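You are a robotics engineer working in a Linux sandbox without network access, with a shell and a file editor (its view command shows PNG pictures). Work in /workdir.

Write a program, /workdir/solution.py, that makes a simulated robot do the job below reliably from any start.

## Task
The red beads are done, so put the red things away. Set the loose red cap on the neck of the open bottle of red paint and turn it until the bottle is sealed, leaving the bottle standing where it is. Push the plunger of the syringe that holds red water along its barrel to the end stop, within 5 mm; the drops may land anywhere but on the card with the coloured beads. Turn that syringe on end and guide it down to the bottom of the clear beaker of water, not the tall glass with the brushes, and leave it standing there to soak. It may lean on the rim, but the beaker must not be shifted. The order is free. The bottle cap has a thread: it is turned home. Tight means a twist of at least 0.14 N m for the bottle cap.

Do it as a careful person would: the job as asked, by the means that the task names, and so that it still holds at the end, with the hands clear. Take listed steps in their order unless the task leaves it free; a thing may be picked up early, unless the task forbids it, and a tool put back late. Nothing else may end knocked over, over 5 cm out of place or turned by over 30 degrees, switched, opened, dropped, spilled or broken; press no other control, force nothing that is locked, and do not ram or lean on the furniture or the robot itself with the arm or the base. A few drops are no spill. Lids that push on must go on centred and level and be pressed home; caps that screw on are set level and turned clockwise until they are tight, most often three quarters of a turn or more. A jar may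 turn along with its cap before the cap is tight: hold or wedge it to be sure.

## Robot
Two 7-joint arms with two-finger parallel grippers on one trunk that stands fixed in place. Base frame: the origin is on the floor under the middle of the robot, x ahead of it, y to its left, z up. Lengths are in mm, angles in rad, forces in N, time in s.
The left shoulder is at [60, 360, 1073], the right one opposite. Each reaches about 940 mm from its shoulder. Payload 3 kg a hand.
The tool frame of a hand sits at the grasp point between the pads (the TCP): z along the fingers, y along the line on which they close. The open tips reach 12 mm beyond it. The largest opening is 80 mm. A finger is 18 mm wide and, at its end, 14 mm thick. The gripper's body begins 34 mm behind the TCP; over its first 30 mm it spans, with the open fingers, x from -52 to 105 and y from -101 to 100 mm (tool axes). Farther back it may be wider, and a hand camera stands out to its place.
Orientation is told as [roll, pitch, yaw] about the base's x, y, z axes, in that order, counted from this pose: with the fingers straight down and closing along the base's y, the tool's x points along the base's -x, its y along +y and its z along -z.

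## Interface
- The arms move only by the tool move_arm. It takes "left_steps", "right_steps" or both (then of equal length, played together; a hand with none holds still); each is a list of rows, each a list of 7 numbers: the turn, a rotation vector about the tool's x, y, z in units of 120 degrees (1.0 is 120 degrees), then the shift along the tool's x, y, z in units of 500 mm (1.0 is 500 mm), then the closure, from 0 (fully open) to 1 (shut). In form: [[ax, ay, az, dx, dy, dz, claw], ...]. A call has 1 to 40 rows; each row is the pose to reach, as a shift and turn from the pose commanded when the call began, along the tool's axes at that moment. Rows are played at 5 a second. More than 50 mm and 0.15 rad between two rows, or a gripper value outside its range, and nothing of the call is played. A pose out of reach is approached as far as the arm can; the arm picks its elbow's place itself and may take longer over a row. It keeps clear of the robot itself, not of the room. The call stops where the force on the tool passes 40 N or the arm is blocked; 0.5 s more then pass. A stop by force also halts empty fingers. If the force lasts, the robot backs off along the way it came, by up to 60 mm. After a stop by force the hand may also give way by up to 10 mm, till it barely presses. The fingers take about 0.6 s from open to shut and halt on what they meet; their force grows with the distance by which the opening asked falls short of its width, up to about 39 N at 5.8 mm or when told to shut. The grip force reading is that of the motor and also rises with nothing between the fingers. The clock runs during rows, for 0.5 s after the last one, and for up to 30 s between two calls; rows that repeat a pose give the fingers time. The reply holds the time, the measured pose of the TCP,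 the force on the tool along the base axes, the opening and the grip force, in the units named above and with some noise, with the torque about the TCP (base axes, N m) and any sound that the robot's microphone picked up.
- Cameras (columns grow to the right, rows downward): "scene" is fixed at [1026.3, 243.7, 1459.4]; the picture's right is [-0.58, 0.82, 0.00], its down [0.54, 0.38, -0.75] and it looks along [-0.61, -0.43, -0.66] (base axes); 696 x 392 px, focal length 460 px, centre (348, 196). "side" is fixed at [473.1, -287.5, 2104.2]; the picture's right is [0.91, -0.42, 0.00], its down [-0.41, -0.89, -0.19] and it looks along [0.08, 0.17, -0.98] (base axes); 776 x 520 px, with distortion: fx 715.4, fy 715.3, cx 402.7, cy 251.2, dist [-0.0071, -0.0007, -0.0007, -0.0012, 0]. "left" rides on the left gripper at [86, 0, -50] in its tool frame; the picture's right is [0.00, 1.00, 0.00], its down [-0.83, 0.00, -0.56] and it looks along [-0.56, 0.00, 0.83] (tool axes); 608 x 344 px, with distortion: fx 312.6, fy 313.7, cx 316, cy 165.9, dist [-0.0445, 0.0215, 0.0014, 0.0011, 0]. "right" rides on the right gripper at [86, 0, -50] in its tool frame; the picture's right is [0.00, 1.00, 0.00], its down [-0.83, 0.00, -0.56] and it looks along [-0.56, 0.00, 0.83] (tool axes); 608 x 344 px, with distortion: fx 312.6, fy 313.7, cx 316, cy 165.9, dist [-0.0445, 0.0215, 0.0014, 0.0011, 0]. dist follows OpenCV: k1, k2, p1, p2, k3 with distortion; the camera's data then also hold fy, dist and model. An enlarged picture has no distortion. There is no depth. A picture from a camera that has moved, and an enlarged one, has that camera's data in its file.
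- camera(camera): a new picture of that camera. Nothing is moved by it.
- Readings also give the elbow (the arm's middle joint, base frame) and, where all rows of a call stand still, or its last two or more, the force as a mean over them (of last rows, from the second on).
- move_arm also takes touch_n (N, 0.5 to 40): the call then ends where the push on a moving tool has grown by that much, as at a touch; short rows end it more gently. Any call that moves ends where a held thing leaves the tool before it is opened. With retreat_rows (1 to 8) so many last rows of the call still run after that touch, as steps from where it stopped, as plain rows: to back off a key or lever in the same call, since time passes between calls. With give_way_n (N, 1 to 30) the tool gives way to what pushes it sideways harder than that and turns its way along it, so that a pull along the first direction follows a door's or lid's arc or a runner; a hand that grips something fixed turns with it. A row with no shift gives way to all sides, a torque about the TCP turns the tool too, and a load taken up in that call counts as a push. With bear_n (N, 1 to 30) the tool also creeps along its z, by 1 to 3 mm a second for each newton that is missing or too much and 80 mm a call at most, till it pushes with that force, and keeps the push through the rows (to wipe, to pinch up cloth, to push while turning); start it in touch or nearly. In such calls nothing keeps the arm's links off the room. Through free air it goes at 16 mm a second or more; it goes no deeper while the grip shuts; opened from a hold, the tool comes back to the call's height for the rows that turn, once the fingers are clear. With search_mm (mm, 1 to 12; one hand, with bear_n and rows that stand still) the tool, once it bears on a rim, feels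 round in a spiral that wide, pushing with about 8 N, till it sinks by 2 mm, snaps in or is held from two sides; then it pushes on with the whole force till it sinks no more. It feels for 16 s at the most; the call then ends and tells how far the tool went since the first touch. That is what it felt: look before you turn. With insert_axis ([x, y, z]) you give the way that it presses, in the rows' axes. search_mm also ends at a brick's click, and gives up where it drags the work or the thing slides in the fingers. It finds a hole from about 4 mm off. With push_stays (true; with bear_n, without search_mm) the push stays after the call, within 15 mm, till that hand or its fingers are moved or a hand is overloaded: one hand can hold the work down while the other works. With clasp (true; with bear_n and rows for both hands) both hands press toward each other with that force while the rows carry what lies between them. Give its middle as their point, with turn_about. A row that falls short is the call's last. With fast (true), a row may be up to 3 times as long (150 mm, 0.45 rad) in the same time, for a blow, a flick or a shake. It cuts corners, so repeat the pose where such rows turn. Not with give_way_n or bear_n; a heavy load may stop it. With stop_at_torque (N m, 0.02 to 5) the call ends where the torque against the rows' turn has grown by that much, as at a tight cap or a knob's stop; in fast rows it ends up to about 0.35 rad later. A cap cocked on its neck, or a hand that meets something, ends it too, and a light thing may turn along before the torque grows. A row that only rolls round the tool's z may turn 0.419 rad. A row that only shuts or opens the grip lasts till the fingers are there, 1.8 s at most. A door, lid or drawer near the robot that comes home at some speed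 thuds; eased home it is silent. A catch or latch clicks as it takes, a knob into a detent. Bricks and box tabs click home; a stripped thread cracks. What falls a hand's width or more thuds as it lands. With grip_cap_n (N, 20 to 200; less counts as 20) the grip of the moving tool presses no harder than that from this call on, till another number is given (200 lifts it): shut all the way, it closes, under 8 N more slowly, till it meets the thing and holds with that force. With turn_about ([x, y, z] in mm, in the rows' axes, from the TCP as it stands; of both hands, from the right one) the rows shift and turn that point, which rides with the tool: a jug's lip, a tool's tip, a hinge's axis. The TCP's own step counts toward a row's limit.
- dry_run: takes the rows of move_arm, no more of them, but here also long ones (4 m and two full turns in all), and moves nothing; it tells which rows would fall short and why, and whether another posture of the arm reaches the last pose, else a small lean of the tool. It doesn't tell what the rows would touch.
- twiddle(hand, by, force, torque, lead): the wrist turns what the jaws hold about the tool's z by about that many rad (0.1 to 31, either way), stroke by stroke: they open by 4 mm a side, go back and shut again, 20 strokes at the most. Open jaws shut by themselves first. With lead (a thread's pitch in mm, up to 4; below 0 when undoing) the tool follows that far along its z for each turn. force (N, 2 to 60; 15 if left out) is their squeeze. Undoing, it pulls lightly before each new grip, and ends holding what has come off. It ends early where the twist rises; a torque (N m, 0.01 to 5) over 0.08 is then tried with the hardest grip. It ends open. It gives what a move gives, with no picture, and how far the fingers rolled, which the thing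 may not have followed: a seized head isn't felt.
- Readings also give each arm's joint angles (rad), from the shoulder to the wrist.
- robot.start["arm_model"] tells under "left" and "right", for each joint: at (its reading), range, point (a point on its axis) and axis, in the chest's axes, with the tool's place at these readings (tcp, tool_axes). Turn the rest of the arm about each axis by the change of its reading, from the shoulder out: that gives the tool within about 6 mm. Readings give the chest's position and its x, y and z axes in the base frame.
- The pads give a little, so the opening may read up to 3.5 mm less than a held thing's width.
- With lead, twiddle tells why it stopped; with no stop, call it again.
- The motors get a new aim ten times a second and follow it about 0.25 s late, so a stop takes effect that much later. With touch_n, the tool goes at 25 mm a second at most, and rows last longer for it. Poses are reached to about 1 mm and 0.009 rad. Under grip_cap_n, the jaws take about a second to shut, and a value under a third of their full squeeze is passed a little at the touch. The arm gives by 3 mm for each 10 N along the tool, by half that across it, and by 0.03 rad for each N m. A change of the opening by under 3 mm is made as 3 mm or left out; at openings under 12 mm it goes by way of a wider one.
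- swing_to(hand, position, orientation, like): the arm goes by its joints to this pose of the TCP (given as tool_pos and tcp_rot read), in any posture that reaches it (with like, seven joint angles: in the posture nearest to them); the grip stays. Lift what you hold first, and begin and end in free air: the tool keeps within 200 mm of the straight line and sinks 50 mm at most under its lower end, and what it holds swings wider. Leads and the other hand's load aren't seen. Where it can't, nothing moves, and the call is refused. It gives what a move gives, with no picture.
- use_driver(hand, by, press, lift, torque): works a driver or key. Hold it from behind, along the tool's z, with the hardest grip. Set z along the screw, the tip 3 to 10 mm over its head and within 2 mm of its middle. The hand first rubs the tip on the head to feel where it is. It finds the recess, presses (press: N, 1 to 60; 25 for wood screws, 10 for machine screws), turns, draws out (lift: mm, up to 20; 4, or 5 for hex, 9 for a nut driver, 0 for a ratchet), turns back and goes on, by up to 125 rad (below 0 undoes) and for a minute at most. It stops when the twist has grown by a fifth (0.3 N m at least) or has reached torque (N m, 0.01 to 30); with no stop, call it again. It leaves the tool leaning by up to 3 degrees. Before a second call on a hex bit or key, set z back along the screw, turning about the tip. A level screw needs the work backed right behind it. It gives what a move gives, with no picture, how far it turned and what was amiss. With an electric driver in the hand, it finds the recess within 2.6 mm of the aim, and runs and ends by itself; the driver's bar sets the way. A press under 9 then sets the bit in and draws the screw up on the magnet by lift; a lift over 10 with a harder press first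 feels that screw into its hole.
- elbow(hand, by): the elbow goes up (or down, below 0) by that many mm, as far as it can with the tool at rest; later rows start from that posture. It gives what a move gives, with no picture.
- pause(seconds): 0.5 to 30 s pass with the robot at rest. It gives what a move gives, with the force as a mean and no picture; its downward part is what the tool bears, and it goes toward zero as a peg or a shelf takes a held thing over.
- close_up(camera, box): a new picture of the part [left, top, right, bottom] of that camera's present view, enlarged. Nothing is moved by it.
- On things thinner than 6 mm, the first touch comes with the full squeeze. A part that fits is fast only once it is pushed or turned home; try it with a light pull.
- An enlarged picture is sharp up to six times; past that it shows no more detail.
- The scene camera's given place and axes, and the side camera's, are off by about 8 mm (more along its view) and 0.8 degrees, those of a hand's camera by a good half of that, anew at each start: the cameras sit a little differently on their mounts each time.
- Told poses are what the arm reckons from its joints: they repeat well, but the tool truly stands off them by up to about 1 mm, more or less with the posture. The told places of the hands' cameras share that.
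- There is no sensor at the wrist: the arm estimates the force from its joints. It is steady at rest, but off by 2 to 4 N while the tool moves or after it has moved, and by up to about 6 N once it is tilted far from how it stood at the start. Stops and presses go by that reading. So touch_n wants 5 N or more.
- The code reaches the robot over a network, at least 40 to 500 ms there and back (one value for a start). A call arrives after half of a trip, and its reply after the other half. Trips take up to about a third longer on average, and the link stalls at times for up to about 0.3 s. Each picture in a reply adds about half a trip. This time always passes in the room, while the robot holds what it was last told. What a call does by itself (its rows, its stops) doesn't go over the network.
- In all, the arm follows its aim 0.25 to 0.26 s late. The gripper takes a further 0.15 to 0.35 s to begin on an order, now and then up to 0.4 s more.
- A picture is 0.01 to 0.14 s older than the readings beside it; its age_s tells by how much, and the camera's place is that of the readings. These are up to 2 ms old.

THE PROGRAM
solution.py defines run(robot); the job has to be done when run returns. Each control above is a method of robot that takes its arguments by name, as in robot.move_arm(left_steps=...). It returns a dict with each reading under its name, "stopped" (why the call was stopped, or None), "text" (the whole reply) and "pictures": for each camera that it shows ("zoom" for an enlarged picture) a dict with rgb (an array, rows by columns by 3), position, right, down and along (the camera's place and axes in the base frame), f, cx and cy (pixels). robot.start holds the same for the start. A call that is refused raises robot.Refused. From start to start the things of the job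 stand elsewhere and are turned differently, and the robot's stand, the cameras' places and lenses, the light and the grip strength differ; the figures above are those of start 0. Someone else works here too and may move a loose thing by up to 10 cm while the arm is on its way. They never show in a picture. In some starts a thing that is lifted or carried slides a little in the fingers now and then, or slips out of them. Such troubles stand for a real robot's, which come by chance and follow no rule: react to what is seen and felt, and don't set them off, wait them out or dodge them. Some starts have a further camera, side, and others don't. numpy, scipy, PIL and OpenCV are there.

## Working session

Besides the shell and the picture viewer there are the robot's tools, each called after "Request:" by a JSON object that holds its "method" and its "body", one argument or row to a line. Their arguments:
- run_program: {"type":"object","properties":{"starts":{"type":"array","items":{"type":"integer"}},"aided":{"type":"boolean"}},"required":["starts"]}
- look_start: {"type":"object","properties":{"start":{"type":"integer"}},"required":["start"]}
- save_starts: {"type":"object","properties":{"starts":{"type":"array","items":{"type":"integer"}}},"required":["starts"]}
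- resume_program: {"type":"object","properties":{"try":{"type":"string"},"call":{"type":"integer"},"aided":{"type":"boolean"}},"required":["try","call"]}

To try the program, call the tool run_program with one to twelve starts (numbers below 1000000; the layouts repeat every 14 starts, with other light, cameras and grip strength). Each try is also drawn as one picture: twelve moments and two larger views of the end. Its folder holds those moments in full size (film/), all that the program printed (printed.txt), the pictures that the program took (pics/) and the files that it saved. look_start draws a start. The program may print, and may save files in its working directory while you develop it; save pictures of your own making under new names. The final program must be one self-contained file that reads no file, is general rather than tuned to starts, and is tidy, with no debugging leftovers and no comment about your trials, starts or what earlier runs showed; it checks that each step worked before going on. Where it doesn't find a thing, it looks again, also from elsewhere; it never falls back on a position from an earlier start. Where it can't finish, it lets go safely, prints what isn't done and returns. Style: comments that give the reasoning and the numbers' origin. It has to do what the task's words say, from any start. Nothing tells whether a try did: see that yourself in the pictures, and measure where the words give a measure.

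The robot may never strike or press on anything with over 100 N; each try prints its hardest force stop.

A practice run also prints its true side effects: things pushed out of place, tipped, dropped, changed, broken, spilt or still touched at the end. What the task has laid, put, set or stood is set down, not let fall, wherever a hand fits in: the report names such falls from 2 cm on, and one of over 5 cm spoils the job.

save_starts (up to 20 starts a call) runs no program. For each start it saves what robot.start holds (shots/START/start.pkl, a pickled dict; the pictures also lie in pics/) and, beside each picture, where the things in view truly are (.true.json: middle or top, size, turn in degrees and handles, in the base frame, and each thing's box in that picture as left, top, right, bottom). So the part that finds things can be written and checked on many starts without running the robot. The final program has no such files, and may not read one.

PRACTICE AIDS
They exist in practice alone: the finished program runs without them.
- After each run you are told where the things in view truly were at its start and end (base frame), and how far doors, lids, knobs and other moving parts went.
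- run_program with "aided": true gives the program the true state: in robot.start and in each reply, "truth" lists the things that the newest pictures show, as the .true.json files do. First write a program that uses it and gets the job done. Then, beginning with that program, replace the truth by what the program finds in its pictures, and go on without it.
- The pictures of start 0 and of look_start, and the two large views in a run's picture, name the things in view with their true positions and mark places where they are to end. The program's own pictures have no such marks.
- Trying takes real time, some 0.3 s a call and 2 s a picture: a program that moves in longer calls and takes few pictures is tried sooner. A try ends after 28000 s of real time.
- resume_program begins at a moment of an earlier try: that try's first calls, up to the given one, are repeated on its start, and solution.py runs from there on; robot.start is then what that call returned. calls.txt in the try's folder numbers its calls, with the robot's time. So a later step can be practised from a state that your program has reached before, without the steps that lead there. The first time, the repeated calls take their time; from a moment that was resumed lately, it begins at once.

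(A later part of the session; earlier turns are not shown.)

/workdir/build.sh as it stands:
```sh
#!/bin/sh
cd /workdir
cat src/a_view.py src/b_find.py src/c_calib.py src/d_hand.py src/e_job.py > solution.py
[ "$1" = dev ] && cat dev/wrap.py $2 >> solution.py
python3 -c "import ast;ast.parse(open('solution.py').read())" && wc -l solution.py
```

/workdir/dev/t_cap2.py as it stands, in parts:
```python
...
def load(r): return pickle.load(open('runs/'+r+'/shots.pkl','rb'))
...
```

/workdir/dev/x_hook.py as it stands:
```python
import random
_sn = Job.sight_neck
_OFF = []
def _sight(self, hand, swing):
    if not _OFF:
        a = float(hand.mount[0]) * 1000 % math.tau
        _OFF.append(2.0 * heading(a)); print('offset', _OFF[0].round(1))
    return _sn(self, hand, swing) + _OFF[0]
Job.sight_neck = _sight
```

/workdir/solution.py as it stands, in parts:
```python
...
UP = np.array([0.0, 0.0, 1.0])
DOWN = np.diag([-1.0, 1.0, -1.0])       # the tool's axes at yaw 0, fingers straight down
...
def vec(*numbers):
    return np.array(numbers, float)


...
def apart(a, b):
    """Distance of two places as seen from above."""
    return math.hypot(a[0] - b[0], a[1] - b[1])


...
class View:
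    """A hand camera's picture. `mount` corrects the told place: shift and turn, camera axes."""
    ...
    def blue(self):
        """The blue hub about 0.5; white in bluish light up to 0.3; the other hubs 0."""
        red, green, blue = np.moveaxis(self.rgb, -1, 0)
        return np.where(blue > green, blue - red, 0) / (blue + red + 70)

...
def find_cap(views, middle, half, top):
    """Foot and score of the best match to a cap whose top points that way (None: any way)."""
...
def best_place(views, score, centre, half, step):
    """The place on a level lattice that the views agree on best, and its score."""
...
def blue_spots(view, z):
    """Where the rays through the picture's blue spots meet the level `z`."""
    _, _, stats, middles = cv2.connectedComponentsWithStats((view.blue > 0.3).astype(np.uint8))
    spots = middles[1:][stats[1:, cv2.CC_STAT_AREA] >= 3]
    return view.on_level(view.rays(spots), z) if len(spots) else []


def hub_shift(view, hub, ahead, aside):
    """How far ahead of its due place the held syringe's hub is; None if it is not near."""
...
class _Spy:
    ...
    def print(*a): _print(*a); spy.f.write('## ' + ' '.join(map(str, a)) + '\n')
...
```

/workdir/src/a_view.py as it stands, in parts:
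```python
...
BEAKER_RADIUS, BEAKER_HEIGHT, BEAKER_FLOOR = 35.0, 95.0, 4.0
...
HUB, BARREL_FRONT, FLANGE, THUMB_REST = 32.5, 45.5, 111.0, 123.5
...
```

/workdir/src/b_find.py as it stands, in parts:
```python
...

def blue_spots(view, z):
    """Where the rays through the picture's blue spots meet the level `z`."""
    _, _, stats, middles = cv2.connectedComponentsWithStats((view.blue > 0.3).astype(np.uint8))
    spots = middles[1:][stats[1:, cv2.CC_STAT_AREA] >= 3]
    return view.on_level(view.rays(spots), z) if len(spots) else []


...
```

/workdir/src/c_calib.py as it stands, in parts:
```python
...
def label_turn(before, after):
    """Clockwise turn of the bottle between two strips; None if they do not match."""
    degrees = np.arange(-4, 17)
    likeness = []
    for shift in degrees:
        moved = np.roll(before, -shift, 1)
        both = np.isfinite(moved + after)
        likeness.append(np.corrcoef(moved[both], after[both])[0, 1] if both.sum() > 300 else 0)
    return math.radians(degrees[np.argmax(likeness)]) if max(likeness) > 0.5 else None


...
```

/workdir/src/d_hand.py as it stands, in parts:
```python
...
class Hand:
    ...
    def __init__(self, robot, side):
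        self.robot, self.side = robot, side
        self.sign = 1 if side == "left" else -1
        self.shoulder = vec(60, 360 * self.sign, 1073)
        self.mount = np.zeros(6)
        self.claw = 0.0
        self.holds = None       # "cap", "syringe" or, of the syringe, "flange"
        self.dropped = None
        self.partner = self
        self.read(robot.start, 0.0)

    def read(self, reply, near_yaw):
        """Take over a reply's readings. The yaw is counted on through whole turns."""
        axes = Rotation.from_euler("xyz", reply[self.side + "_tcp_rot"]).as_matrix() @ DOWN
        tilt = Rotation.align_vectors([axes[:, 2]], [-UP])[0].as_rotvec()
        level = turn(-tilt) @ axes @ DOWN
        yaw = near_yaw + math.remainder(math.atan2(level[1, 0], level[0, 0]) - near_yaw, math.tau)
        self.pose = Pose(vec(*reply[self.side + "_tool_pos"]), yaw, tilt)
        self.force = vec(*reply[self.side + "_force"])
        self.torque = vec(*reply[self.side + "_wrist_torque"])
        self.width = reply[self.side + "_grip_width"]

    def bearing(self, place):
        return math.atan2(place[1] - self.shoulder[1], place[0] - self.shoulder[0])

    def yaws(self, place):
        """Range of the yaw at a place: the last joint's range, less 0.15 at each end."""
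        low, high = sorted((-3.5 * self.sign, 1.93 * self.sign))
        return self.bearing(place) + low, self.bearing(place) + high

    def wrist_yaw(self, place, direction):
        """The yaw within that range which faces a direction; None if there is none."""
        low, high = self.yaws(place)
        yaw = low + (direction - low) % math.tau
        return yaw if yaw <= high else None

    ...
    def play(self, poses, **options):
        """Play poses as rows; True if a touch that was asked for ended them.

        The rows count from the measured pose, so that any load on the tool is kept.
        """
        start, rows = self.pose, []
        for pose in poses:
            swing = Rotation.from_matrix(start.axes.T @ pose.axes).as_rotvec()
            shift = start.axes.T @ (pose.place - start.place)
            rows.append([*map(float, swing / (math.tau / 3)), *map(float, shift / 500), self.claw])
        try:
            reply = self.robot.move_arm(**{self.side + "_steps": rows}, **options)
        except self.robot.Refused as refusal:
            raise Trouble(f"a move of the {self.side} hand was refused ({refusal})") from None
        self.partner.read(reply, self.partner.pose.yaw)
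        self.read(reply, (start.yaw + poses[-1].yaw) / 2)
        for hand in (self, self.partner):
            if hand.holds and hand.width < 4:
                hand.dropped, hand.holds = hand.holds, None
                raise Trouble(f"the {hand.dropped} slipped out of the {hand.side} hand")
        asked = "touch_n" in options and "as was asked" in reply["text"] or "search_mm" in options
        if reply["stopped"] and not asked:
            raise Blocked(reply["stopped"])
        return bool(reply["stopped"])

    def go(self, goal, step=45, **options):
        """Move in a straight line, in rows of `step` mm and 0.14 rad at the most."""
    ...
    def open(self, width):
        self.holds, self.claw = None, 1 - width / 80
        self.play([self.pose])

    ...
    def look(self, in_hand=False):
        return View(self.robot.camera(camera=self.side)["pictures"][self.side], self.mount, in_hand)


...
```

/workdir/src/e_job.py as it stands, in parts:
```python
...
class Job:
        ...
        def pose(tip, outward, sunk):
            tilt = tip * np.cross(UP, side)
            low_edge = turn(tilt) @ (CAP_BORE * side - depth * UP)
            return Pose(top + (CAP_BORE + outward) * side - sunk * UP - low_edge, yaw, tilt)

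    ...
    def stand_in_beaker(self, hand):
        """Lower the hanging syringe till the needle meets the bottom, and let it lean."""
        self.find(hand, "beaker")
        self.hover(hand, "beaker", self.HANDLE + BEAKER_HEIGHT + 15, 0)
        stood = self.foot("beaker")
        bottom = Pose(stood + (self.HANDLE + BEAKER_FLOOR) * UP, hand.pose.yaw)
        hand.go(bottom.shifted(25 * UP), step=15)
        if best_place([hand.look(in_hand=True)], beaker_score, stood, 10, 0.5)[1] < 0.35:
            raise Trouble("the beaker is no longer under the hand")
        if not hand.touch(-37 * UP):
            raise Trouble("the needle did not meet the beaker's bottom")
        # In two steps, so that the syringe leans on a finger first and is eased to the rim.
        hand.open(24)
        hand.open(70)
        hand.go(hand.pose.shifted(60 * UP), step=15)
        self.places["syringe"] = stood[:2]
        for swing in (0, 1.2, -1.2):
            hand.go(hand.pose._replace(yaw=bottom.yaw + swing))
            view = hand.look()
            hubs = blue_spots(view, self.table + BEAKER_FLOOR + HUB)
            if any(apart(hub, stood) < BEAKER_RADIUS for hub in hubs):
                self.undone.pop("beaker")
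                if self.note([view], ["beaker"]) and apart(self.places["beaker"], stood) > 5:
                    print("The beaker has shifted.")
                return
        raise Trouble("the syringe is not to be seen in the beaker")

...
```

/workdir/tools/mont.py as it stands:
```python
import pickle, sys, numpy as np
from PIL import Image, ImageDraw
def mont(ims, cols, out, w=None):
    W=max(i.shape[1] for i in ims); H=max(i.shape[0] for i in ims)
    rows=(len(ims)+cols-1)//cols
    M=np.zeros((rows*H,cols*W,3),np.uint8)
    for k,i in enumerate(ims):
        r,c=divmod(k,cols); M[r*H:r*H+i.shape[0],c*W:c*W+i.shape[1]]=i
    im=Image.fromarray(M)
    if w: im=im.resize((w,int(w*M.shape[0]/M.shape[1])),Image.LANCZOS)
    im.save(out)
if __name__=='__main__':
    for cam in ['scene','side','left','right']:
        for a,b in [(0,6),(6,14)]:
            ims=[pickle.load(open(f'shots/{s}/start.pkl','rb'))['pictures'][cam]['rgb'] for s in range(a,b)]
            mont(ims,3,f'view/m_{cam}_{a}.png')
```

Request:
{"method": "run_program", "body": {
  "starts": [21,27,10,30],
  "aided": true
}}

```text
start 21: the program crashed; ended at 63 s after 44 calls; force stops 0; side effects: red bottle/cap is still touched; picture: runs/018_start21/film.png
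truly, at the start (base frame, mm): bottle of red watercolour middle [563.0, -3.0, 815.0], turned 153.0 degrees; blue-hub syringe plunger middle [700.0, 6.0, 767.0], slid to 30.6 (shut 0.0, open 53.0); blue-hub syringe middle [700.0, -56.0, 765.0], turned 0.0 degrees; lab beaker middle [645.0, 124.0, 807.0], turned 66.0 degrees; bottle cap middle [620.0, -150.0, 768.0], turned -90.0 degrees
truly, at the end (base frame, mm): bottle of red watercolour middle [563.0, -3.0, 815.0], turned 153.0 degrees; blue-hub syringe plunger middle [700.0, 6.0, 767.0], slid to 30.6 (shut 0.0, open 53.0); blue-hub syringe middle [700.0, -56.0, 765.0], turned 0.0 degrees; lab beaker middle [645.0, 124.0, 807.0], turned 66.0 degrees; bottle cap middle [620.0, -151.0, 768.0], turned -90.0 degrees; green-hub syringe middle [819.0, -244.0, 765.0], turned 176.0 degrees; green-hub syringe plunger middle [817.0, -276.0, 766.0], slid to -0.0 (shut 0.0, open 53.0); needle guard middle [853.0, -210.0, 765.0], turned -177.0 degrees; yellow-hub syringe middle [855.0, -249.0, 765.0], turned -177.0 degrees; yellow-hub syringe plunger middle [858.0, -306.0, 767.0], slid to 25.5 (shut 0.0, open 53.0); needle guard middle [822.0, -419.0, 763.0], turned -20.0 degrees; blank scalloped card middle [952.0, -246.0, 761.0], turned 70.0 degrees; scalloped card middle [942.0, 85.0, 761.0], turned -115.0 degrees; sponge middle [880.0, -460.0, 776.0]
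truly, parts that move: blue-hub syringe plunger slides from 0 (shut) to 53 (open) mm: 30.6 at the start, 30.6 to 30.6 on the way, 30.6 at the end; green-hub syringe plunger slides from 0 (shut) to 53 (open) mm: -0 at the start, -0 to -0 on the way, -0 at the end; yellow-hub syringe plunger slides from 0 (shut) to 53 (open) mm: 25.5 at the start, 25.5 to 25.5 on the way, 25.5 at the end
Traceback (most recent call last):
  File "solution.py", line 1289, in run
    try: _run(spy)
         ~~~~^^^^^
  File "solution.py", line 1242, in run
    job.attempt(job.close_bottle)
    ~~~~~~~~~~~^^^^^^^^^^^^^^^^^^
  File "solution.py", line 1229, in attempt
    step()
    ~~~~^^
  File "solution.py", line 956, in close_bottle
    rest = self.seat_cap(hand)
  File "solution.py", line 986, in seat_cap
    first, second = (self.sight_neck(hand, hand.swings[1] - back) for back in (math.pi, 0))
    ^^^^^^^^^^^^^
  File "solution.py", line 986, in <genexpr>
    first, second = (self.sight_neck(hand, hand.swings[1] - back) for back in (math.pi, 0))
                                           ^^^^^^^^^^^
AttributeError: 'Hand' object has no attribute 'swings'

start 27: the program crashed; ended at 62 s after 37 calls; force stops 0; side effects: red bottle/cap is still touched; picture: runs/018_start27/film.png
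truly, at the start (base frame, mm): bottle of red watercolour middle [744.0, 23.0, 815.0], turned 41.0 degrees; blue-hub syringe plunger middle [650.0, -44.0, 767.0], slid to 30.6 (shut 0.0, open 53.0); blue-hub syringe middle [650.0, -106.0, 765.0], turned 0.0 degrees; lab beaker middle [570.0, 130.0, 807.0], turned 26.0 degrees; bottle cap middle [570.0, -200.0, 768.0], turned -90.0 degrees
truly, at the end (base frame, mm): bottle of red watercolour middle [744.0, 23.0, 815.0], turned 41.0 degrees; blue-hub syringe plunger middle [650.0, -44.0, 767.0], slid to 30.6 (shut 0.0, open 53.0); blue-hub syringe middle [650.0, -106.0, 765.0], turned 0.0 degrees; lab beaker middle [570.0, 130.0, 807.0], turned 26.0 degrees; bottle cap middle [571.0, -199.0, 768.0], turned -90.0 degrees; green-hub syringe middle [769.0, -294.0, 765.0], turned 176.0 degrees; green-hub syringe plunger middle [767.0, -326.0, 766.0], slid to -0.0 (shut 0.0, open 53.0); needle guard middle [803.0, -260.0, 765.0], turned -177.0 degrees; yellow-hub syringe middle [805.0, -299.0, 765.0], turned -177.0 degrees; yellow-hub syringe plunger middle [808.0, -356.0, 767.0], slid to 25.5 (shut 0.0, open 53.0); needle guard middle [772.0, -469.0, 763.0], turned -20.0 degrees; blank scalloped card middle [902.0, -296.0, 761.0], turned 70.0 degrees; scalloped card middle [892.0, 35.0, 761.0], turned -115.0 degrees; sponge middle [830.0, -510.0, 776.0]
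truly, parts that move: blue-hub syringe plunger slides from 0 (shut) to 53 (open) mm: 30.6 at the start, 30.6 to 30.6 on the way, 30.6 at the end; green-hub syringe plunger slides from 0 (shut) to 53 (open) mm: -0 at the start, -0 to -0 on the way, -0 at the end; yellow-hub syringe plunger slides from 0 (shut) to 53 (open) mm: 25.5 at the start, 25.5 to 25.5 on the way, 25.5 at the end
Traceback (most recent call last):
  File "solution.py", line 1289, in run
    try: _run(spy)
         ~~~~^^^^^
  File "solution.py", line 1242, in run
    job.attempt(job.close_bottle)
    ~~~~~~~~~~~^^^^^^^^^^^^^^^^^^
  File "solution.py", line 1229, in attempt
    step()
    ~~~~^^
  File "solution.py", line 956, in close_bottle
    rest = self.seat_cap(hand)
  File "solution.py", line 986, in seat_cap
    first, second = (self.sight_neck(hand, hand.swings[1] - back) for back in (math.pi, 0))
    ^^^^^^^^^^^^^
  File "solution.py", line 986, in <genexpr>
    first, second = (self.sight_neck(hand, hand.swings[1] - back) for back in (math.pi, 0))
                                           ^^^^^^^^^^^
AttributeError: 'Hand' object has no attribute 'swings'

start 10: the program crashed; ended at 49 s after 36 calls; force stops 0; side effects: red bottle/cap is still touched; picture: runs/018_start10/film.png
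truly, at the start (base frame, mm): bottle of red watercolour middle [837.0, -151.0, 815.0], turned 1.0 degrees; blue-hub syringe plunger middle [650.0, -44.0, 767.0], slid to 30.6 (shut 0.0, open 53.0); blue-hub syringe middle [650.0, -106.0, 765.0], turned 0.0 degrees; lab beaker middle [600.0, 356.0, 807.0], turned 94.0 degrees; bottle cap middle [570.0, -200.0, 768.0], turned -90.0 degrees; green-hub syringe middle [769.0, -294.0, 765.0], turned 176.0 degrees; green-hub syringe plunger middle [767.0, -326.0, 766.0], slid to -0.0 (shut 0.0, open 53.0); needle guard middle [803.0, -260.0, 765.0], turned -177.0 degrees; yellow-hub syringe middle [805.0, -299.0, 765.0], turned -177.0 degrees; yellow-hub syringe plunger middle [808.0, -356.0, 767.0], slid to 25.5 (shut 0.0, open 53.0); needle guard middle [772.0, -469.0, 763.0], turned -20.0 degrees
truly, at the end (base frame, mm): bottle of red watercolour middle [837.0, -151.0, 815.0], turned 1.0 degrees; blue-hub syringe plunger middle [650.0, -44.0, 767.0], slid to 30.6 (shut 0.0, open 53.0); blue-hub syringe middle [650.0, -106.0, 765.0], turned 0.0 degrees; lab beaker middle [600.0, 356.0, 807.0], turned 94.0 degrees; bottle cap middle [569.0, -198.0, 768.0], turned -90.0 degrees; green-hub syringe middle [769.0, -294.0, 765.0], turned 176.0 degrees; green-hub syringe plunger middle [767.0, -326.0, 766.0], slid to -0.0 (shut 0.0, open 53.0); needle guard middle [803.0, -260.0, 765.0], turned -177.0 degrees; yellow-hub syringe middle [805.0, -299.0, 765.0], turned -177.0 degrees; yellow-hub syringe plunger middle [808.0, -356.0, 767.0], slid to 25.5 (shut 0.0, open 53.0); needle guard middle [772.0, -469.0, 763.0], turned -20.0 degrees; blank scalloped card middle [902.0, -296.0, 761.0], turned 70.0 degrees; scalloped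 card middle [892.0, 35.0, 761.0], turned -115.0 degrees; sponge middle [830.0, -510.0, 776.0]
truly, parts that move: blue-hub syringe plunger slides from 0 (shut) to 53 (open) mm: 30.6 at the start, 30.6 to 30.6 on the way, 30.6 at the end; green-hub syringe plunger slides from 0 (shut) to 53 (open) mm: -0 at the start, -0 to -0 on the way, -0 at the end; yellow-hub syringe plunger slides from 0 (shut) to 53 (open) mm: 25.5 at the start, 25.5 to 25.5 on the way, 25.5 at the end
Traceback (most recent call last):
  File "solution.py", line 1289, in run
    try: _run(spy)
         ~~~~^^^^^
  File "solution.py", line 1242, in run
    job.attempt(job.close_bottle)
    ~~~~~~~~~~~^^^^^^^^^^^^^^^^^^
  File "solution.py", line 1229, in attempt
    step()
    ~~~~^^
  File "solution.py", line 956, in close_bottle
    rest = self.seat_cap(hand)
  File "solution.py", line 986, in seat_cap
    first, second = (self.sight_neck(hand, hand.swings[1] - back) for back in (math.pi, 0))
    ^^^^^^^^^^^^^
  File "solution.py", line 986, in <genexpr>
    first, second = (self.sight_neck(hand, hand.swings[1] - back) for back in (math.pi, 0))
                                           ^^^^^^^^^^^
AttributeError: 'Hand' object has no attribute 'swings'

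start 30: the program crashed; ended at 65 s after 37 calls; force stops 0; side effects: red bottle/cap is still touched; picture: runs/018_start30/film.png
truly, at the start (base frame, mm): bottle of red watercolour middle [789.0, -104.0, 815.0], turned 125.0 degrees; blue-hub syringe plunger middle [700.0, -94.0, 767.0], slid to 30.6 (shut 0.0, open 53.0); blue-hub syringe middle [700.0, -156.0, 765.0], turned 0.0 degrees; lab beaker middle [729.0, 98.0, 807.0], turned -41.0 degrees; bottle cap middle [620.0, -250.0, 768.0], turned -90.0 degrees; green-hub syringe plunger middle [817.0, -376.0, 766.0], slid to -0.0 (shut 0.0, open 53.0); green-hub syringe middle [819.0, -344.0, 765.0], turned 176.0 degrees; yellow-hub syringe middle [855.0, -349.0, 765.0], turned -177.0 degrees; yellow-hub syringe plunger middle [858.0, -406.0, 767.0], slid to 25.5 (shut 0.0, open 53.0); needle guard middle [853.0, -310.0, 765.0], turned -177.0 degrees; needle guard middle [822.0, -519.0, 763.0], turned -20.0 degrees
truly, at the end (base frame, mm): bottle of red watercolour middle [789.0, -104.0, 815.0], turned 125.0 degrees; blue-hub syringe plunger middle [700.0, -94.0, 767.0], slid to 30.6 (shut 0.0, open 53.0); blue-hub syringe middle [700.0, -156.0, 765.0], turned 0.0 degrees; lab beaker middle [729.0, 98.0, 807.0], turned -41.0 degrees; bottle cap middle [620.0, -250.0, 768.0], turned -90.0 degrees; green-hub syringe middle [819.0, -344.0, 765.0], turned 176.0 degrees; green-hub syringe plunger middle [817.0, -376.0, 766.0], slid to -0.0 (shut 0.0, open 53.0); needle guard middle [853.0, -310.0, 765.0], turned -177.0 degrees; yellow-hub syringe middle [855.0, -349.0, 765.0], turned -177.0 degrees; yellow-hub syringe plunger middle [858.0, -406.0, 767.0], slid to 25.5 (shut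 0.0, open 53.0); needle guard middle [822.0, -519.0, 763.0], turned -20.0 degrees; blank scalloped card middle [952.0, -346.0, 761.0], turned 70.0 degrees; scalloped card middle [942.0, -15.0, 761.0], turned -115.0 degrees
truly, parts that move: blue-hub syringe plunger slides from 0 (shut) to 53 (open) mm: 30.6 at the start, 30.6 to 30.6 on the way, 30.6 at the end; green-hub syringe plunger slides from 0 (shut) to 53 (open) mm: -0 at the start, -0 to -0 on the way, -0 at the end; yellow-hub syringe plunger slides from 0 (shut) to 53 (open) mm: 25.5 at the start, 25.5 to 25.5 on the way, 25.5 at the end
Traceback (most recent call last):
  File "solution.py", line 1289, in run
    try: _run(spy)
         ~~~~^^^^^
  File "solution.py", line 1242, in run
    job.attempt(job.close_bottle)
    ~~~~~~~~~~~^^^^^^^^^^^^^^^^^^
  File "solution.py", line 1229, in attempt
    step()
    ~~~~^^
  File "solution.py", line 956, in close_bottle
    rest = self.seat_cap(hand)
  File "solution.py", line 986, in seat_cap
    first, second = (self.sight_neck(hand, hand.swings[1] - back) for back in (math.pi, 0))
    ^^^^^^^^^^^^^
  File "solution.py", line 986, in <genexpr>
    first, second = (self.sight_neck(hand, hand.swings[1] - back) for back in (math.pi, 0))
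                                           ^^^^^^^^^^^
AttributeError: 'Hand' object has no attribute 'swings'
```

```bash
cd /workdir && cat > tools/ed.py <<'E'
def sub(path, old, new):
    path = '/workdir/src/' + path
    s=open(path).read(); assert s.count(old)==1,(path,old,s.count(old)); open(path,'w').write(s.replace(old,new))
E
cat > tools/lint.py <<'E'
import ast,sys,builtins
src=open('/workdir/solution.py').read().split('# ---- development only')[0]
t=ast.parse(src)
defs=set(dir(builtins)); used=set(); attrs_def=set(); attrs_used=set()
for n in ast.walk(t):
    if isinstance(n,(ast.FunctionDef,ast.ClassDef)): defs.add(n.name); attrs_def.add(n.name)
    elif isinstance(n,ast.arg): defs.add(n.arg)
    elif isinstance(n,ast.alias): defs.add((n.asname or n.name).split('.')[0])
    elif isinstance(n,ast.ExceptHandler) and n.name: defs.add(n.name)
    elif isinstance(n,ast.Name):
        (defs if isinstance(n.ctx,ast.Store) else used).add(n.id)
        if isinstance(n.ctx,ast.Store): attrs_def.add(n.id)
    elif isinstance(n,ast.Attribute):
        if isinstance(n.ctx,ast.Store): attrs_def.add(n.attr)
        elif isinstance(n.value,ast.Name) and n.value.id in ('self','hand','holder','taker','h','view','job','mover','grip','pose'): attrs_used.add(n.attr)
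allattr={n.attr for n in ast.walk(t) if isinstance(n,ast.Attribute) and isinstance(n.ctx,ast.Load)}
print('undefined',used-defs,attrs_used-attrs_def-{'_replace'},'unused',(defs-set(dir(builtins)))-used-allattr-{'run','_','__init__'},
      'long',[i+1 for i,l in enumerate(src.split('\n')) if len(l)>100])
E
PYTHONPATH=tools python3 - <<'E'
from ed import sub
sub('c_calib.py','if max(likeness) > 0.5 else None','if max(likeness) > 0.4 else None') if 'likeness' in open('src/c_calib.py').read() else None
d='d_hand.py'
sub(d,'''        self.mount = np.zeros(6)
''','''        # How far the hand can yaw from the arm's bearing: the last joint's range, less 0.15.
        self.swings = sorted((-3.5 * self.sign, 1.93 * self.sign))
        self.mount = np.zeros(6)
''')
sub(d,'''        self.torque = vec(*reply[self.side + "_wrist_torque"])
''','')
sub(d,'''        """Range of the yaw at a place: the last joint's range, less 0.15 at each end."""
        low, high = sorted((-3.5 * self.sign, 1.93 * self.sign))
        return self.bearing(place) + low, self.bearing(place) + high
''','''        return [self.bearing(place) + swing for swing in self.swings]
''')
sub(d,'''"""The yaw within that range which faces''','''"""The yaw within the wrist's range which faces''')
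sub(d,''' in reply["text"] or "search_mm" in options''',''' in reply["text"]''')
E
echo 'python3 tools/lint.py' >> build.sh; ./build.sh dev dev/x_hook.py
cat > dev/t_hub.py <<'E'
import pickle, sys, glob, numpy as np
sys.path.insert(0,'/workdir')
from solution import *
for r in sorted(glob.glob('runs/01[5-7]*')):
    try: S=pickle.load(open(r+'/shots.pkl','rb'))
    except Exception: continue
    o=[]
    for s in [s for s in S if 'empty_syringe' in s['where']][::2]:
        axes=Rotation.from_euler('xyz',s['rot']).as_matrix()@DOWN; p=vec(*s['pos'])
        o.append(hub_shift(View(s['pic'],s['mount'],True),p+8*axes[:,2]+53.5*axes[:,0],axes[:,0],axes[:,1]))
    for s in [s for s in S if 'stand_in' in s['where']][-1:]:
        v=View(s['pic'],s['mount']); b=vec(*s['T']['bea'][:2],s['table'])
        o.append([round(apart(h,b)) for h in blue_spots(v,s['table']+36.5)]); o.append(round(best_place([v],beaker_score,b,3,0.5)[1],2))
    print(r,o,[l for l in open(r+'/printed.txt') if 'push' in l])
E
python3 dev/t_hub.py
```

```text
1299 solution.py
undefined set() set() unused set() long [210, 218, 232, 336, 573, 719, 867, 888, 1021, 1123, 1141]
runs/015_start26 [] []
runs/016_start10 [np.float64(2.25), np.float64(2.5), [], np.float64(0.92)] ['push True 121.5\n']
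runs/016_start2 [np.float64(-1.5), np.float64(-0.75), [10, 18], np.float64(0.92)] ['push True 122.7\n']
runs/016_start21 [] []
runs/016_start23 [np.float64(0.25), np.float64(0.5), [7, 16], np.float64(0.94)] ['push True 124.7\n']
runs/016_start26 [np.float64(0.75), np.float64(0.5), [], np.float64(0.93)] ['push True 124.1\n']
runs/016_start27 [np.float64(1.0), np.float64(0.5), [16, 22], np.float64(0.93)] ['push True 123.3\n']
runs/017_start21 [np.float64(1.0), np.float64(0.5), [10, 18], np.float64(0.9)] ['push True 124.2\n']
```

```bash
cd /workdir && python3 - <<'E'
import pickle, sys, glob, numpy as np
sys.path.insert(0,'/workdir'); sys.path.insert(0,'tools')
from solution import *
from mont import mont
ims=[]
for r in ['016_start10','016_start2','016_start23','016_start26','016_start27','017_start21']:
    s=[s for s in pickle.load(open(f'runs/{r}/shots.pkl','rb')) if 'stand_in' in s['where']][-1]
    v=View(s['pic'],s['mount'])
    ims.append(cv2.resize(np.asarray(s['pic']['rgb'])[:260,190:450],None,fx=1.5,fy=1.5))
    print(r, v.blue[:200,230:400].max().round(2))
mont(ims,3,'view/inbeaker.png')
E
```

```text
016_start10 0.17
016_start2 0.43
016_start23 0.35
016_start26 0.14
016_start27 0.36
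017_start21 0.5
```

View /workdir/view/inbeaker.png

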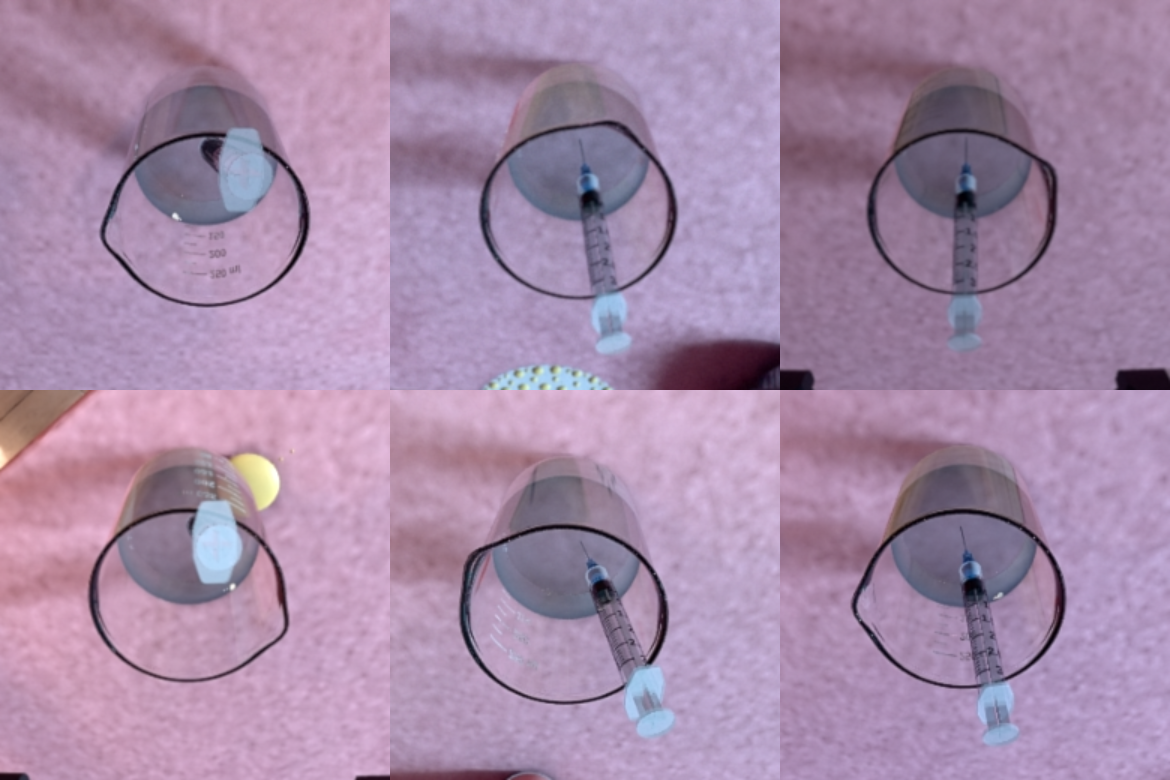

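```bash
cd /workdir && PYTHONPATH=tools python3 - <<'E'
from ed import sub
sub('b_find.py','''def blue_spots(view, z):''','''def blue_spots(view, z, least=0.3):''')
sub('b_find.py','''    _, _, stats, middles = cv2.connectedComponentsWithStats((view.blue > 0.3).astype(np.uint8))''','''    _, _, stats, middles = cv2.connectedComponentsWithStats((view.blue > least).astype(np.uint8))''')
sub('e_job.py','''        for swing in (0, 1.2, -1.2):
            hand.go(hand.pose._replace(yaw=bottom.yaw + swing))
            view = hand.look()
            hubs = blue_spots(view, self.table + BEAKER_FLOOR + HUB)
''','''        # The hub is paler under water, and from one side the flange hides it.
        for swing in (0, 1.2, -1.2):
            hand.go(hand.pose._replace(yaw=bottom.yaw + swing))
            view = hand.look()
            hubs = blue_spots(view, self.table + BEAKER_FLOOR + HUB, 0.23)
''')
E
./build.sh dev dev/x_hook.py
```

```text
1300 solution.py
undefined set() set() unused set() long [210, 218, 232, 336, 573, 719, 867, 888, 1021, 1123, 1141]
```

Request:
{"method": "run_program", "body": {
  "starts": [21,27,10,30],
  "aided": true
}}

```text
start 21: the program ran to its end; ended at 204 s after 178 calls; force stops 0; side effects: none; picture: runs/019_start21/film.png
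truly, at the start (base frame, mm): bottle of red watercolour middle [563.0, -3.0, 815.0], turned 153.0 degrees; blue-hub syringe plunger middle [700.0, 6.0, 767.0], slid to 30.6 (shut 0.0, open 53.0); blue-hub syringe middle [700.0, -56.0, 765.0], turned 0.0 degrees; lab beaker middle [645.0, 124.0, 807.0], turned 66.0 degrees; bottle cap middle [620.0, -150.0, 768.0], turned -90.0 degrees
truly, at the end (base frame, mm): bottle of red watercolour middle [560.0, -2.0, 815.0], turned 154.0 degrees; blue-hub syringe plunger middle [669.0, 133.0, 848.0], slid to 0.5 (shut 0.0, open 53.0); blue-hub syringe middle [660.0, 130.0, 818.0], turned -23.0 degrees; lab beaker middle [645.0, 124.0, 807.0], turned 66.0 degrees
truly, parts that move: blue-hub syringe plunger slides from 0 (shut) to 53 (open) mm: 30.6 at the start, -0 to 30.6 on the way, 0.5 at the end; green-hub syringe plunger slides from 0 (shut) to 53 (open) mm: -0 at the start, -0 to -0 on the way, -0 at the end; yellow-hub syringe plunger slides from 0 (shut) to 53 (open) mm: 25.5 at the start, 25.5 to 25.5 on the way, 25.5 at the end
offset [-1.7  1.1  0. ]
The cap is tight after 262 degrees.
The plunger meets its stop +0.9 mm from where it is due.

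start 27: the program ran to its end; ended at 358 s after 243 calls; force stops 0; side effects: none; picture: runs/019_start27/film.png
truly, at the start (base frame, mm): bottle of red watercolour middle [744.0, 23.0, 815.0], turned 41.0 degrees; blue-hub syringe plunger middle [650.0, -44.0, 767.0], slid to 30.6 (shut 0.0, open 53.0); blue-hub syringe middle [650.0, -106.0, 765.0], turned 0.0 degrees; lab beaker middle [570.0, 130.0, 807.0], turned 26.0 degrees; bottle cap middle [570.0, -200.0, 768.0], turned -90.0 degrees
truly, at the end (base frame, mm): bottle of red watercolour middle [748.0, 25.0, 815.0], turned 34.0 degrees; blue-hub syringe plunger middle [597.0, 129.0, 849.0], slid to 0.0 (shut 0.0, open 53.0); blue-hub syringe middle [589.0, 131.0, 818.0], turned -21.0 degrees; lab beaker middle [570.0, 130.0, 807.0], turned 26.0 degrees
truly, parts that move: blue-hub syringe plunger slides from 0 (shut) to 53 (open) mm: 30.6 at the start, -0 to 30.6 on the way, 0 at the end; green-hub syringe plunger slides from 0 (shut) to 53 (open) mm: -0 at the start, -0 to -0 on the way, -0 at the end; yellow-hub syringe plunger slides from 0 (shut) to 53 (open) mm: 25.5 at the start, 25.5 to 25.5 on the way, 25.5 at the end
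offset [2.  0.3 0. ]
Trouble: the cap is not to be seen on the bottle.
Trouble: the cap is not to be seen.
The plunger meets its stop +0.2 mm from where it is due.
Not done: the bottle is not sealed.

start 10: the program ran to its end; ended at 206 s after 179 calls; force stops 0; side effects: none; picture: runs/019_start10/film.png
truly, at the start (base frame, mm): bottle of red watercolour middle [837.0, -151.0, 815.0], turned 1.0 degrees; blue-hub syringe plunger middle [650.0, -44.0, 767.0], slid to 30.6 (shut 0.0, open 53.0); blue-hub syringe middle [650.0, -106.0, 765.0], turned 0.0 degrees; lab beaker middle [600.0, 356.0, 807.0], turned 94.0 degrees; bottle cap middle [570.0, -200.0, 768.0], turned -90.0 degrees; green-hub syringe middle [769.0, -294.0, 765.0], turned 176.0 degrees; green-hub syringe plunger middle [767.0, -326.0, 766.0], slid to -0.0 (shut 0.0, open 53.0); needle guard middle [803.0, -260.0, 765.0], turned -177.0 degrees; yellow-hub syringe middle [805.0, -299.0, 765.0], turned -177.0 degrees; yellow-hub syringe plunger middle [808.0, -356.0, 767.0], slid to 25.5 (shut 0.0, open 53.0); needle guard middle [772.0, -469.0, 763.0], turned -20.0 degrees
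truly, at the end (base frame, mm): bottle of red watercolour middle [835.0, -149.0, 815.0], turned 8.0 degrees; blue-hub syringe plunger middle [623.0, 347.0, 849.0], slid to 0.1 (shut 0.0, open 53.0); blue-hub syringe middle [615.0, 351.0, 818.0], turned 1.0 degrees; lab beaker middle [600.0, 356.0, 807.0], turned 94.0 degrees
truly, parts that move: blue-hub syringe plunger slides from 0 (shut) to 53 (open) mm: 30.6 at the start, -0 to 30.6 on the way, 0.1 at the end; green-hub syringe plunger slides from 0 (shut) to 53 (open) mm: -0 at the start, -0 to -0 on the way, -0 at the end; yellow-hub syringe plunger slides from 0 (shut) to 53 (open) mm: 25.5 at the start, 25.5 to 25.5 on the way, 25.5 at the end
offset [1.1 1.7 0. ]
The cap is tight after 249 degrees.
The plunger meets its stop -0.2 mm from where it is due.

start 30: the program ran to its end; ended at 442 s after 266 calls; force stops 0; side effects: none; picture: runs/019_start30/film.png
truly, at the start (base frame, mm): bottle of red watercolour middle [789.0, -104.0, 815.0], turned 125.0 degrees; blue-hub syringe plunger middle [700.0, -94.0, 767.0], slid to 30.6 (shut 0.0, open 53.0); blue-hub syringe middle [700.0, -156.0, 765.0], turned 0.0 degrees; lab beaker middle [729.0, 98.0, 807.0], turned -41.0 degrees; bottle cap middle [620.0, -250.0, 768.0], turned -90.0 degrees; green-hub syringe plunger middle [817.0, -376.0, 766.0], slid to -0.0 (shut 0.0, open 53.0); green-hub syringe middle [819.0, -344.0, 765.0], turned 176.0 degrees; yellow-hub syringe middle [855.0, -349.0, 765.0], turned -177.0 degrees; yellow-hub syringe plunger middle [858.0, -406.0, 767.0], slid to 25.5 (shut 0.0, open 53.0); needle guard middle [853.0, -310.0, 765.0], turned -177.0 degrees; needle guard middle [822.0,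 -519.0, 763.0], turned -20.0 degrees
truly, at the end (base frame, mm): bottle of red watercolour middle [815.0, -117.0, 815.0], turned -111.0 degrees; blue-hub syringe plunger middle [742.0, 118.0, 849.0], slid to 0.1 (shut 0.0, open 53.0); blue-hub syringe middle [738.0, 112.0, 818.0], turned -20.0 degrees; lab beaker middle [729.0, 98.0, 807.0], turned -41.0 degrees
truly, parts that move: blue-hub syringe plunger slides from 0 (shut) to 53 (open) mm: 30.6 at the start, -0 to 30.6 on the way, 0.1 at the end; green-hub syringe plunger slides from 0 (shut) to 53 (open) mm: -0 at the start, -0 to -0 on the way, -0 at the end; yellow-hub syringe plunger slides from 0 (shut) to 53 (open) mm: 25.5 at the start, 25.5 to 25.5 on the way, 25.5 at the end
offset [ 1.4 -1.5  0. ]
Trouble: the cap is not to be seen on the bottle.
Trouble: the cap is not to be seen.
The plunger meets its stop +1.6 mm from where it is due.
Not done: the bottle is not sealed.
```

```bash
cd /workdir && for s in 21 27 10 30; do echo == $s; tools/lg runs/019_start$s | grep -E "seat_cap>(touch|hook)" | sed -E 's/Tz[-0-9.]+ //; s/seat_cap>//; s/\{.*\}//' | cut -c1-150; done; tools/lg runs/019_start30 | grep -E "tighten|##|check" | grep -v "cam right$" | sed -E 's/tighten>stroke>//; s/Tz[-0-9.]+ //' | cut -c1-140 | head -70
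```

```text
== 21
54 touch r [560.3,-2.1,885.4] [0.003,0.0,-2.168] F[-1.7,-1.3,-0.5] w26.7  TOUCH4 cap(560,-3,878,126,1)
55 hook_cap r [560.0,-2.9,882.7] [-0.002,0.007,-2.164] F[-1.3,0.4,-1.3] w26.7  bot(562,-3,815,153,1) cap(560,-3,875,126,1)
56 touch r [559.9,-2.4,876.3] [-0.002,0.007,-2.164] F[-2.1,-0.1,-1.6] w26.7  TOUCH7 bot(561,-2,815,154,1) cap(560,-3,869,126,1)
== 27
52 touch l [747.8,22.6,885.5] [-0.002,0.007,1.475] F[0.3,0.7,0.6] w26.6  TOUCH7 cap(748,22,878,39,0)
53 hook_cap l [747.4,23.1,882.6] [0.0,-0.004,1.477] F[-1.1,-0.8,1.0] w26.6  bot(745,23,815,41,1) cap(747,22,875,39,0)
54 touch l [748.0,23.0,876.0] [-0.002,-0.004,1.477] F[-0.9,-0.7,-0.3] w26.6  TOUCH6 bot(748,22,815,40,0) cap(748,22,869,39,0)
== 10
51 touch r [838.5,-148.9,885.3] [0.0,0.002,-2.52] F[-0.6,-0.3,-0.8] w26.9  TOUCH6 cap(839,-148,878,109,1)
52 hook_cap r [838.5,-148.0,882.3] [0.004,-0.002,-2.52] F[1.3,-0.6,-1.5] w26.6  bot(839,-148,822,2,0) cap(839,-148,875,109,0)
53 touch r [838.7,-148.5,875.5] [0.004,0.0,-2.52] F[0.1,0.1,0.4] w26.6  TOUCH6 bot(839,-148,815,2,0) cap(839,-148,869,109,0)
== 30
53 touch r [790.7,-104.9,885.3] [-0.007,0.0,-2.443] F[0.3,0.4,1.7] w26.7  TOUCH6 cap(790,-105,878,119,0)
54 hook_cap r [789.9,-105.8,882.5] [0.006,0.002,-2.44] F[0.2,0.6,0.0] w26.7  bot(789,-105,815,125,1) cap(790,-106,875,119,0)
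55 touch r [790.6,-106.0,876.0] [0.006,0.0,-2.438] F[-0.1,0.8,1.0] w26.7  TOUCH7 bot(790,-107,815,124,0) cap(790,-106,869,119,0)
## offset [ 1.4 -1.5 0. ]
57 press r [790.9,-106.3,876.0] [-0.002,0.002,-2.44] F[-0.5,-0.6,5.9] w26.7 cap(791,-106,869,119,0)
58 press r [790.9,-105.9,876.0] [0.002,0.0,-2.44] F[-1.4,-1.2,10.4] w26.7 bot(790,-106,815,124,0)
59 press r [790.9,-106.2,875.9] [0.002,0.004,-2.44] F[-2.1,-0.6,14.6] w26.7 bot(790,-107,815,124,0)
60 press r [791.1,-105.9,876.0] [0.004,0.002,-2.441] F[-1.8,-1.4,19.4] w26.7 bot(790,-106,815,124,0)
61 press r [791.4,-105.9,875.8] [-0.002,0.003,-2.444] F[-2.0,-1.4,23.7] w26.7 bot(791,-106,815,124,0) cap(791,-106,868,119,0)
62 press r [791.8,-105.8,875.8] [-0.002,0.005,-2.444] F[-2.8,-1.5,27.9] w26.7 bot(791,-106,815,124,1) cap(791,-106,869,119,1)
63 press r [791.8,-105.5,875.8] [0.002,0.004,-2.444] F[-2.8,-0.7,30.8] w26.7 
64 press r [791.8,-105.7,875.5] [0.002,0.0,-2.644] F[-3.6,-1.8,33.1] w26.7 bot(791,-106,815,123,0) cap(791,-106,868,107,1)
65 label>look cam right cap(791,-106,868,107,0)
66 press r [791.2,-106.1,875.3] [0.0,0.002,-2.836] F[-2.2,-0.9,30.7] w26.7 cap(791,-106,868,96,0)
68 press r [791.1,-106.1,874.9] [-0.002,-0.002,-3.039] F[-0.8,0.7,32.0] w26.7 cap(791,-106,868,85,0)
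70 press r [791.2,-106.2,874.6] [0.002,0.0,3.042] F[-2.9,-1.1,33.9] w26.7 cap(791,-106,868,73,0)
72 press r [791.1,-106.3,874.5] [-0.002,0.002,2.841] F[-2.2,0.2,32.0] w26.7 cap(791,-106,868,62,0)
74 press r [791.1,-106.5,874.5] [0.003,-0.003,2.641] F[-3.3,-0.1,33.6] w26.7 cap(791,-106,868,50,0)
76 press r [790.9,-106.6,874.3] [-0.001,0.005,2.443] F[1.8,-0.8,31.6] w26.7 cap(791,-106,868,39,0)
78 press r [790.9,-106.6,874.0] [0.0,0.0,2.248] F[1.4,0.5,30.5] w26.7 cap(791,-106,867,28,0)
80 press r [790.7,-106.7,873.7] [0.0,0.0,2.044] F[-3.2,-1.5,33.8] w26.7 cap(791,-106,867,16,0)
82 press r [790.6,-106.8,873.4] [0.002,0.0,1.841] F[0.3,-0.1,33.8] w26.7 cap(791,-106,867,4,0)
84 press r [790.5,-106.8,873.2] [-0.002,-0.002,1.646] F[-3.4,-1.3,32.8] w26.7 cap(791,-106,867,-7,0)
86 press r [790.5,-106.6,873.0] [0.002,-0.002,1.442] F[-0.9,-0.1,32.7] w26.7 cap(791,-106,867,-18,0)
88 press r [790.4,-106.5,872.7] [0.0,0.002,1.243] F[-1.0,0.4,32.3] w26.7 cap(791,-106,867,-30,0)
90 press r [790.3,-106.5,872.5] [-0.001,-0.005,1.045] F[0.8,-0.3,32.3] w26.7 cap(791,-106,867,-41,0)
92 press r [790.5,-106.4,872.3] [0.0,0.002,0.845] F[-2.9,0.3,33.8] w26.7 cap(791,-106,867,-53,0)
94 press r [790.4,-106.3,872.0] [-0.003,0.002,0.644] F[-1.1,0.2,32.6] w26.7 bot(791,-106,815,122,0) cap(791,-106,866,-64,0)
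96 press r [790.4,-106.3,871.8] [0.002,0.0,0.442] F[-2.1,-1.7,33.4] w26.7 cap(791,-106,866,-76,0)
98 press r [790.2,-106.3,871.7] [0.004,-0.004,0.242] F[-0.4,0.9,32.9] w26.7 cap(791,-106,866,-87,0)
100 press r [790.3,-106.1,871.3] [-0.003,-0.002,0.042] F[-0.9,0.2,33.8] w26.7 cap(791,-106,866,-99,0)
102 press r [790.3,-106.1,871.2] [-0.002,0.0,-0.159] F[1.3,1.6,33.6] w26.7 cap(791,-106,866,-110,0)
104 press r [790.3,-106.1,871.0] [-0.002,0.002,-0.358] F[-2.1,-1.0,33.2] w26.7 cap(791,-106,866,-122,0)
106 press r [790.3,-106.1,870.9] [0.002,0.0,-0.553] F[2.2,2.1,33.0] w26.7 cap(791,-106,866,-133,0)
108 press r [790.8,-105.7,870.8] [0.0,0.002,-0.749] F[1.5,1.7,32.8] w26.7 bot(791,-106,815,118,0) cap(791,-106,866,-144,0)
110 press r [790.7,-105.6,870.8] [-0.002,0.002,-0.949] F[-2.4,1.5,32.4] w26.7 bot(791,-106,815,108,0) cap(791,-106,866,-155,0)
111 label>look cam right cap(791,-106,866,-156,0)
112 press r [790.6,-106.1,870.7] [0.0,-0.003,-1.151] F[-0.5,-0.4,34.6] w26.7 bot(791,-106,815,97,0) cap(791,-106,866,-167,0)
114 press r [790.7,-106.7,870.7] [-0.002,0.0,-1.353] F[-1.4,1.0,32.6] w26.7 bot(791,-107,815,86,0) cap(791,-107,866,-179,0)
116 release_cap>press r [790.7,-106.7,870.7] [-0.002,0.0,-1.356] F[2.4,0.6,28.3] w26.7 
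117 release_cap>press r [790.7,-106.7,870.8] [-0.002,0.0,-1.356] F[2.1,2.2,25.3] w26.7 
118 release_cap>press r [790.3,-106.8,870.8] [0.002,0.0,-1.358] F[3.3,2.1,20.3] w26.7 cap(790,-107,866,-179,0)
119 release_cap>press r [790.2,-106.9,870.8] [0.002,0.0,-1.358] F[3.4,2.4,17.6] w26.7 
120 release_cap>press r [790.4,-106.8,870.8] [0.0,0.0,-1.358] F[3.3,2.2,12.8] w26.7 cap(791,-107,866,-179,0)
121 release_cap>press r [789.7,-107.0,870.9] [-0.004,-0.002,-1.358] F[1.4,1.5,7.9] w26.7 bot(790,-107,815,86,0) cap(790,-107,866,-179,0)
122 release_cap>press r [789.6,-106.8,871.0] [-0.007,-0.002,-1.358] F[1.9,1.1,4.6] w26.7 
123 release_cap>press r [789.2,-107.2,870.8] [-0.005,0.003,-1.359] F[0.9,0.7,4.8] w26.7 bot(789,-107,815,86,0) cap(789,-107,866,-179,0)
124 release_cap r [788.7,-106.4,871.0] [-0.007,0.007,-0.728] F[-0.9,-0.2,4.1] w26.7 bot(789,-107,815,122,0) cap(789,-107,866,-143,1)
125 release_cap>open r [788.8,-106.7,871.0] [-0.007,0.009,-0.73] F[-0.4,0.2,0.3] w45.6 bot(789,-107,815,122,1) cap(789,-108,866,-143,1)
## Trouble: the cap is not to be seen on the bottle.
## Trouble: the cap is not to be seen.
## The plunger meets its stop +1.6 mm from where it is due.
## Not done: the bottle is not sealed.
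```

```bash
cd /workdir && tools/lg runs/019_start30 | sed -n '128,$p' | grep -E "bot\(|##" | sed -E 's/Tz[-0-9.]+ //' | cut -c1-190 | head; tools/lg runs/019_start30 | grep -B4 -m1 "bot(81" | cut -c1-170; python3 - <<'E'
import pickle, sys, glob, numpy as np
sys.path.insert(0,'/workdir')
from solution import *
for r in sorted(glob.glob('runs/019*')):
    for s in pickle.load(open(r+'/shots.pkl','rb')):
        if s['where'].endswith('close_bottle>look'):
            b=vec(*s['T']['bot'][:2],s['table'])
            print(r,[round(find_cap([View(s['pic'],s['mount'],k)],b+98.5*UP,5,UP)[1],2) for k in (False,True)])
E
```

```text
127 look cam right bot(787,-107,815,123,2) cap(786,-108,866,-142,2)
## Trouble: the cap is not to be seen on the bottle.
128 tidy>clear_hands r [788.3,-107.0,930.9] [-0.007,0.009,-0.73] F[0.0,1.5,0.7] w45.6 bot(790,-106,815,128,2) cap(792,-106,866,-137,2)
129 tidy>clear_hands>park>travel r [451.4,-419.2,1130.2] [-0.002,0.0,0.003] F[0.3,1.7,1.1] w45.6 bot(788,-108,815,146,2)
130 take>pick>find>travel r [712.7,-131.5,1029.5] [0.0,0.001,0.333] F[0.1,1.4,-0.2] w45.6 bot(787,-106,815,159,2) cap(785,-105,866,-106,2)
131 take>pick>find>look cam right bot(790,-105,815,160,2) cap(791,-104,866,-104,2)
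132 take>pick>find>travel r [761.5,-183.1,1029.7] [0.0,-0.002,1.236] F[1.0,1.6,0.6] w45.6 bot(787,-107,815,-179,2) cap(785,-107,866,-83,2)
133 take>pick>find>look cam right bot(788,-105,816,-177,2) cap(788,-103,866,-81,2)
134 take>pick>find>travel r [720.5,-63.5,1028.8] [0.0,-0.002,-0.567] F[1.4,0.6,0.7] w45.6 bot(787,-107,815,-156,2) cap(785,-108,866,-60,2)
135 take>pick>find>look cam right bot(790,-107,815,-154,2) cap(792,-108,866,-59,2)
253 stand_in_beaker>find>look cam left bot(792,-106,816,-150,2) syr(654,127,969,-20,179) cap(794,-106,866,-55,2)
254 stand_in_beaker>hover>travel l [729.2,99.7,1018.2] [-0.004,-0.006,-0.37] F[-0.6,-0.1,-0.8] Tz-0.06 w11.8 bot(793,-111,815,-141,2) syr(729,99,957,-21,179) cap(792,-112
255 stand_in_beaker>hover>travel l [728.8,98.4,987.2] [0.003,0.0,-0.37] F[-0.2,0.0,-1.4] Tz0.04 w11.8 bot(802,-113,815,-139,2) syr(728,99,927,-20,180) cap(803,-114,866,-4
256 stand_in_beaker>hover>look cam left bot(803,-111,815,-138,2) syr(728,99,925,-21,180) cap(804,-109,866,-43,2)
257 stand_in_beaker l [729.5,99.1,903.8] [0.003,0.002,-0.37] F[-1.7,-0.5,1.6] Tz0.11 w11.8 bot(813,-118,815,-137,2) syr(729,99,843,-21,180) cap(812,-119,866,-41,2)
runs/019_start10 [np.float64(0.98), np.float64(0.99)]
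runs/019_start21 [np.float64(0.99), np.float64(1.0)]
runs/019_start27 [np.float64(0.0), np.float64(0.96)]
runs/019_start30 [np.float64(0.0), np.float64(1.0)]
```

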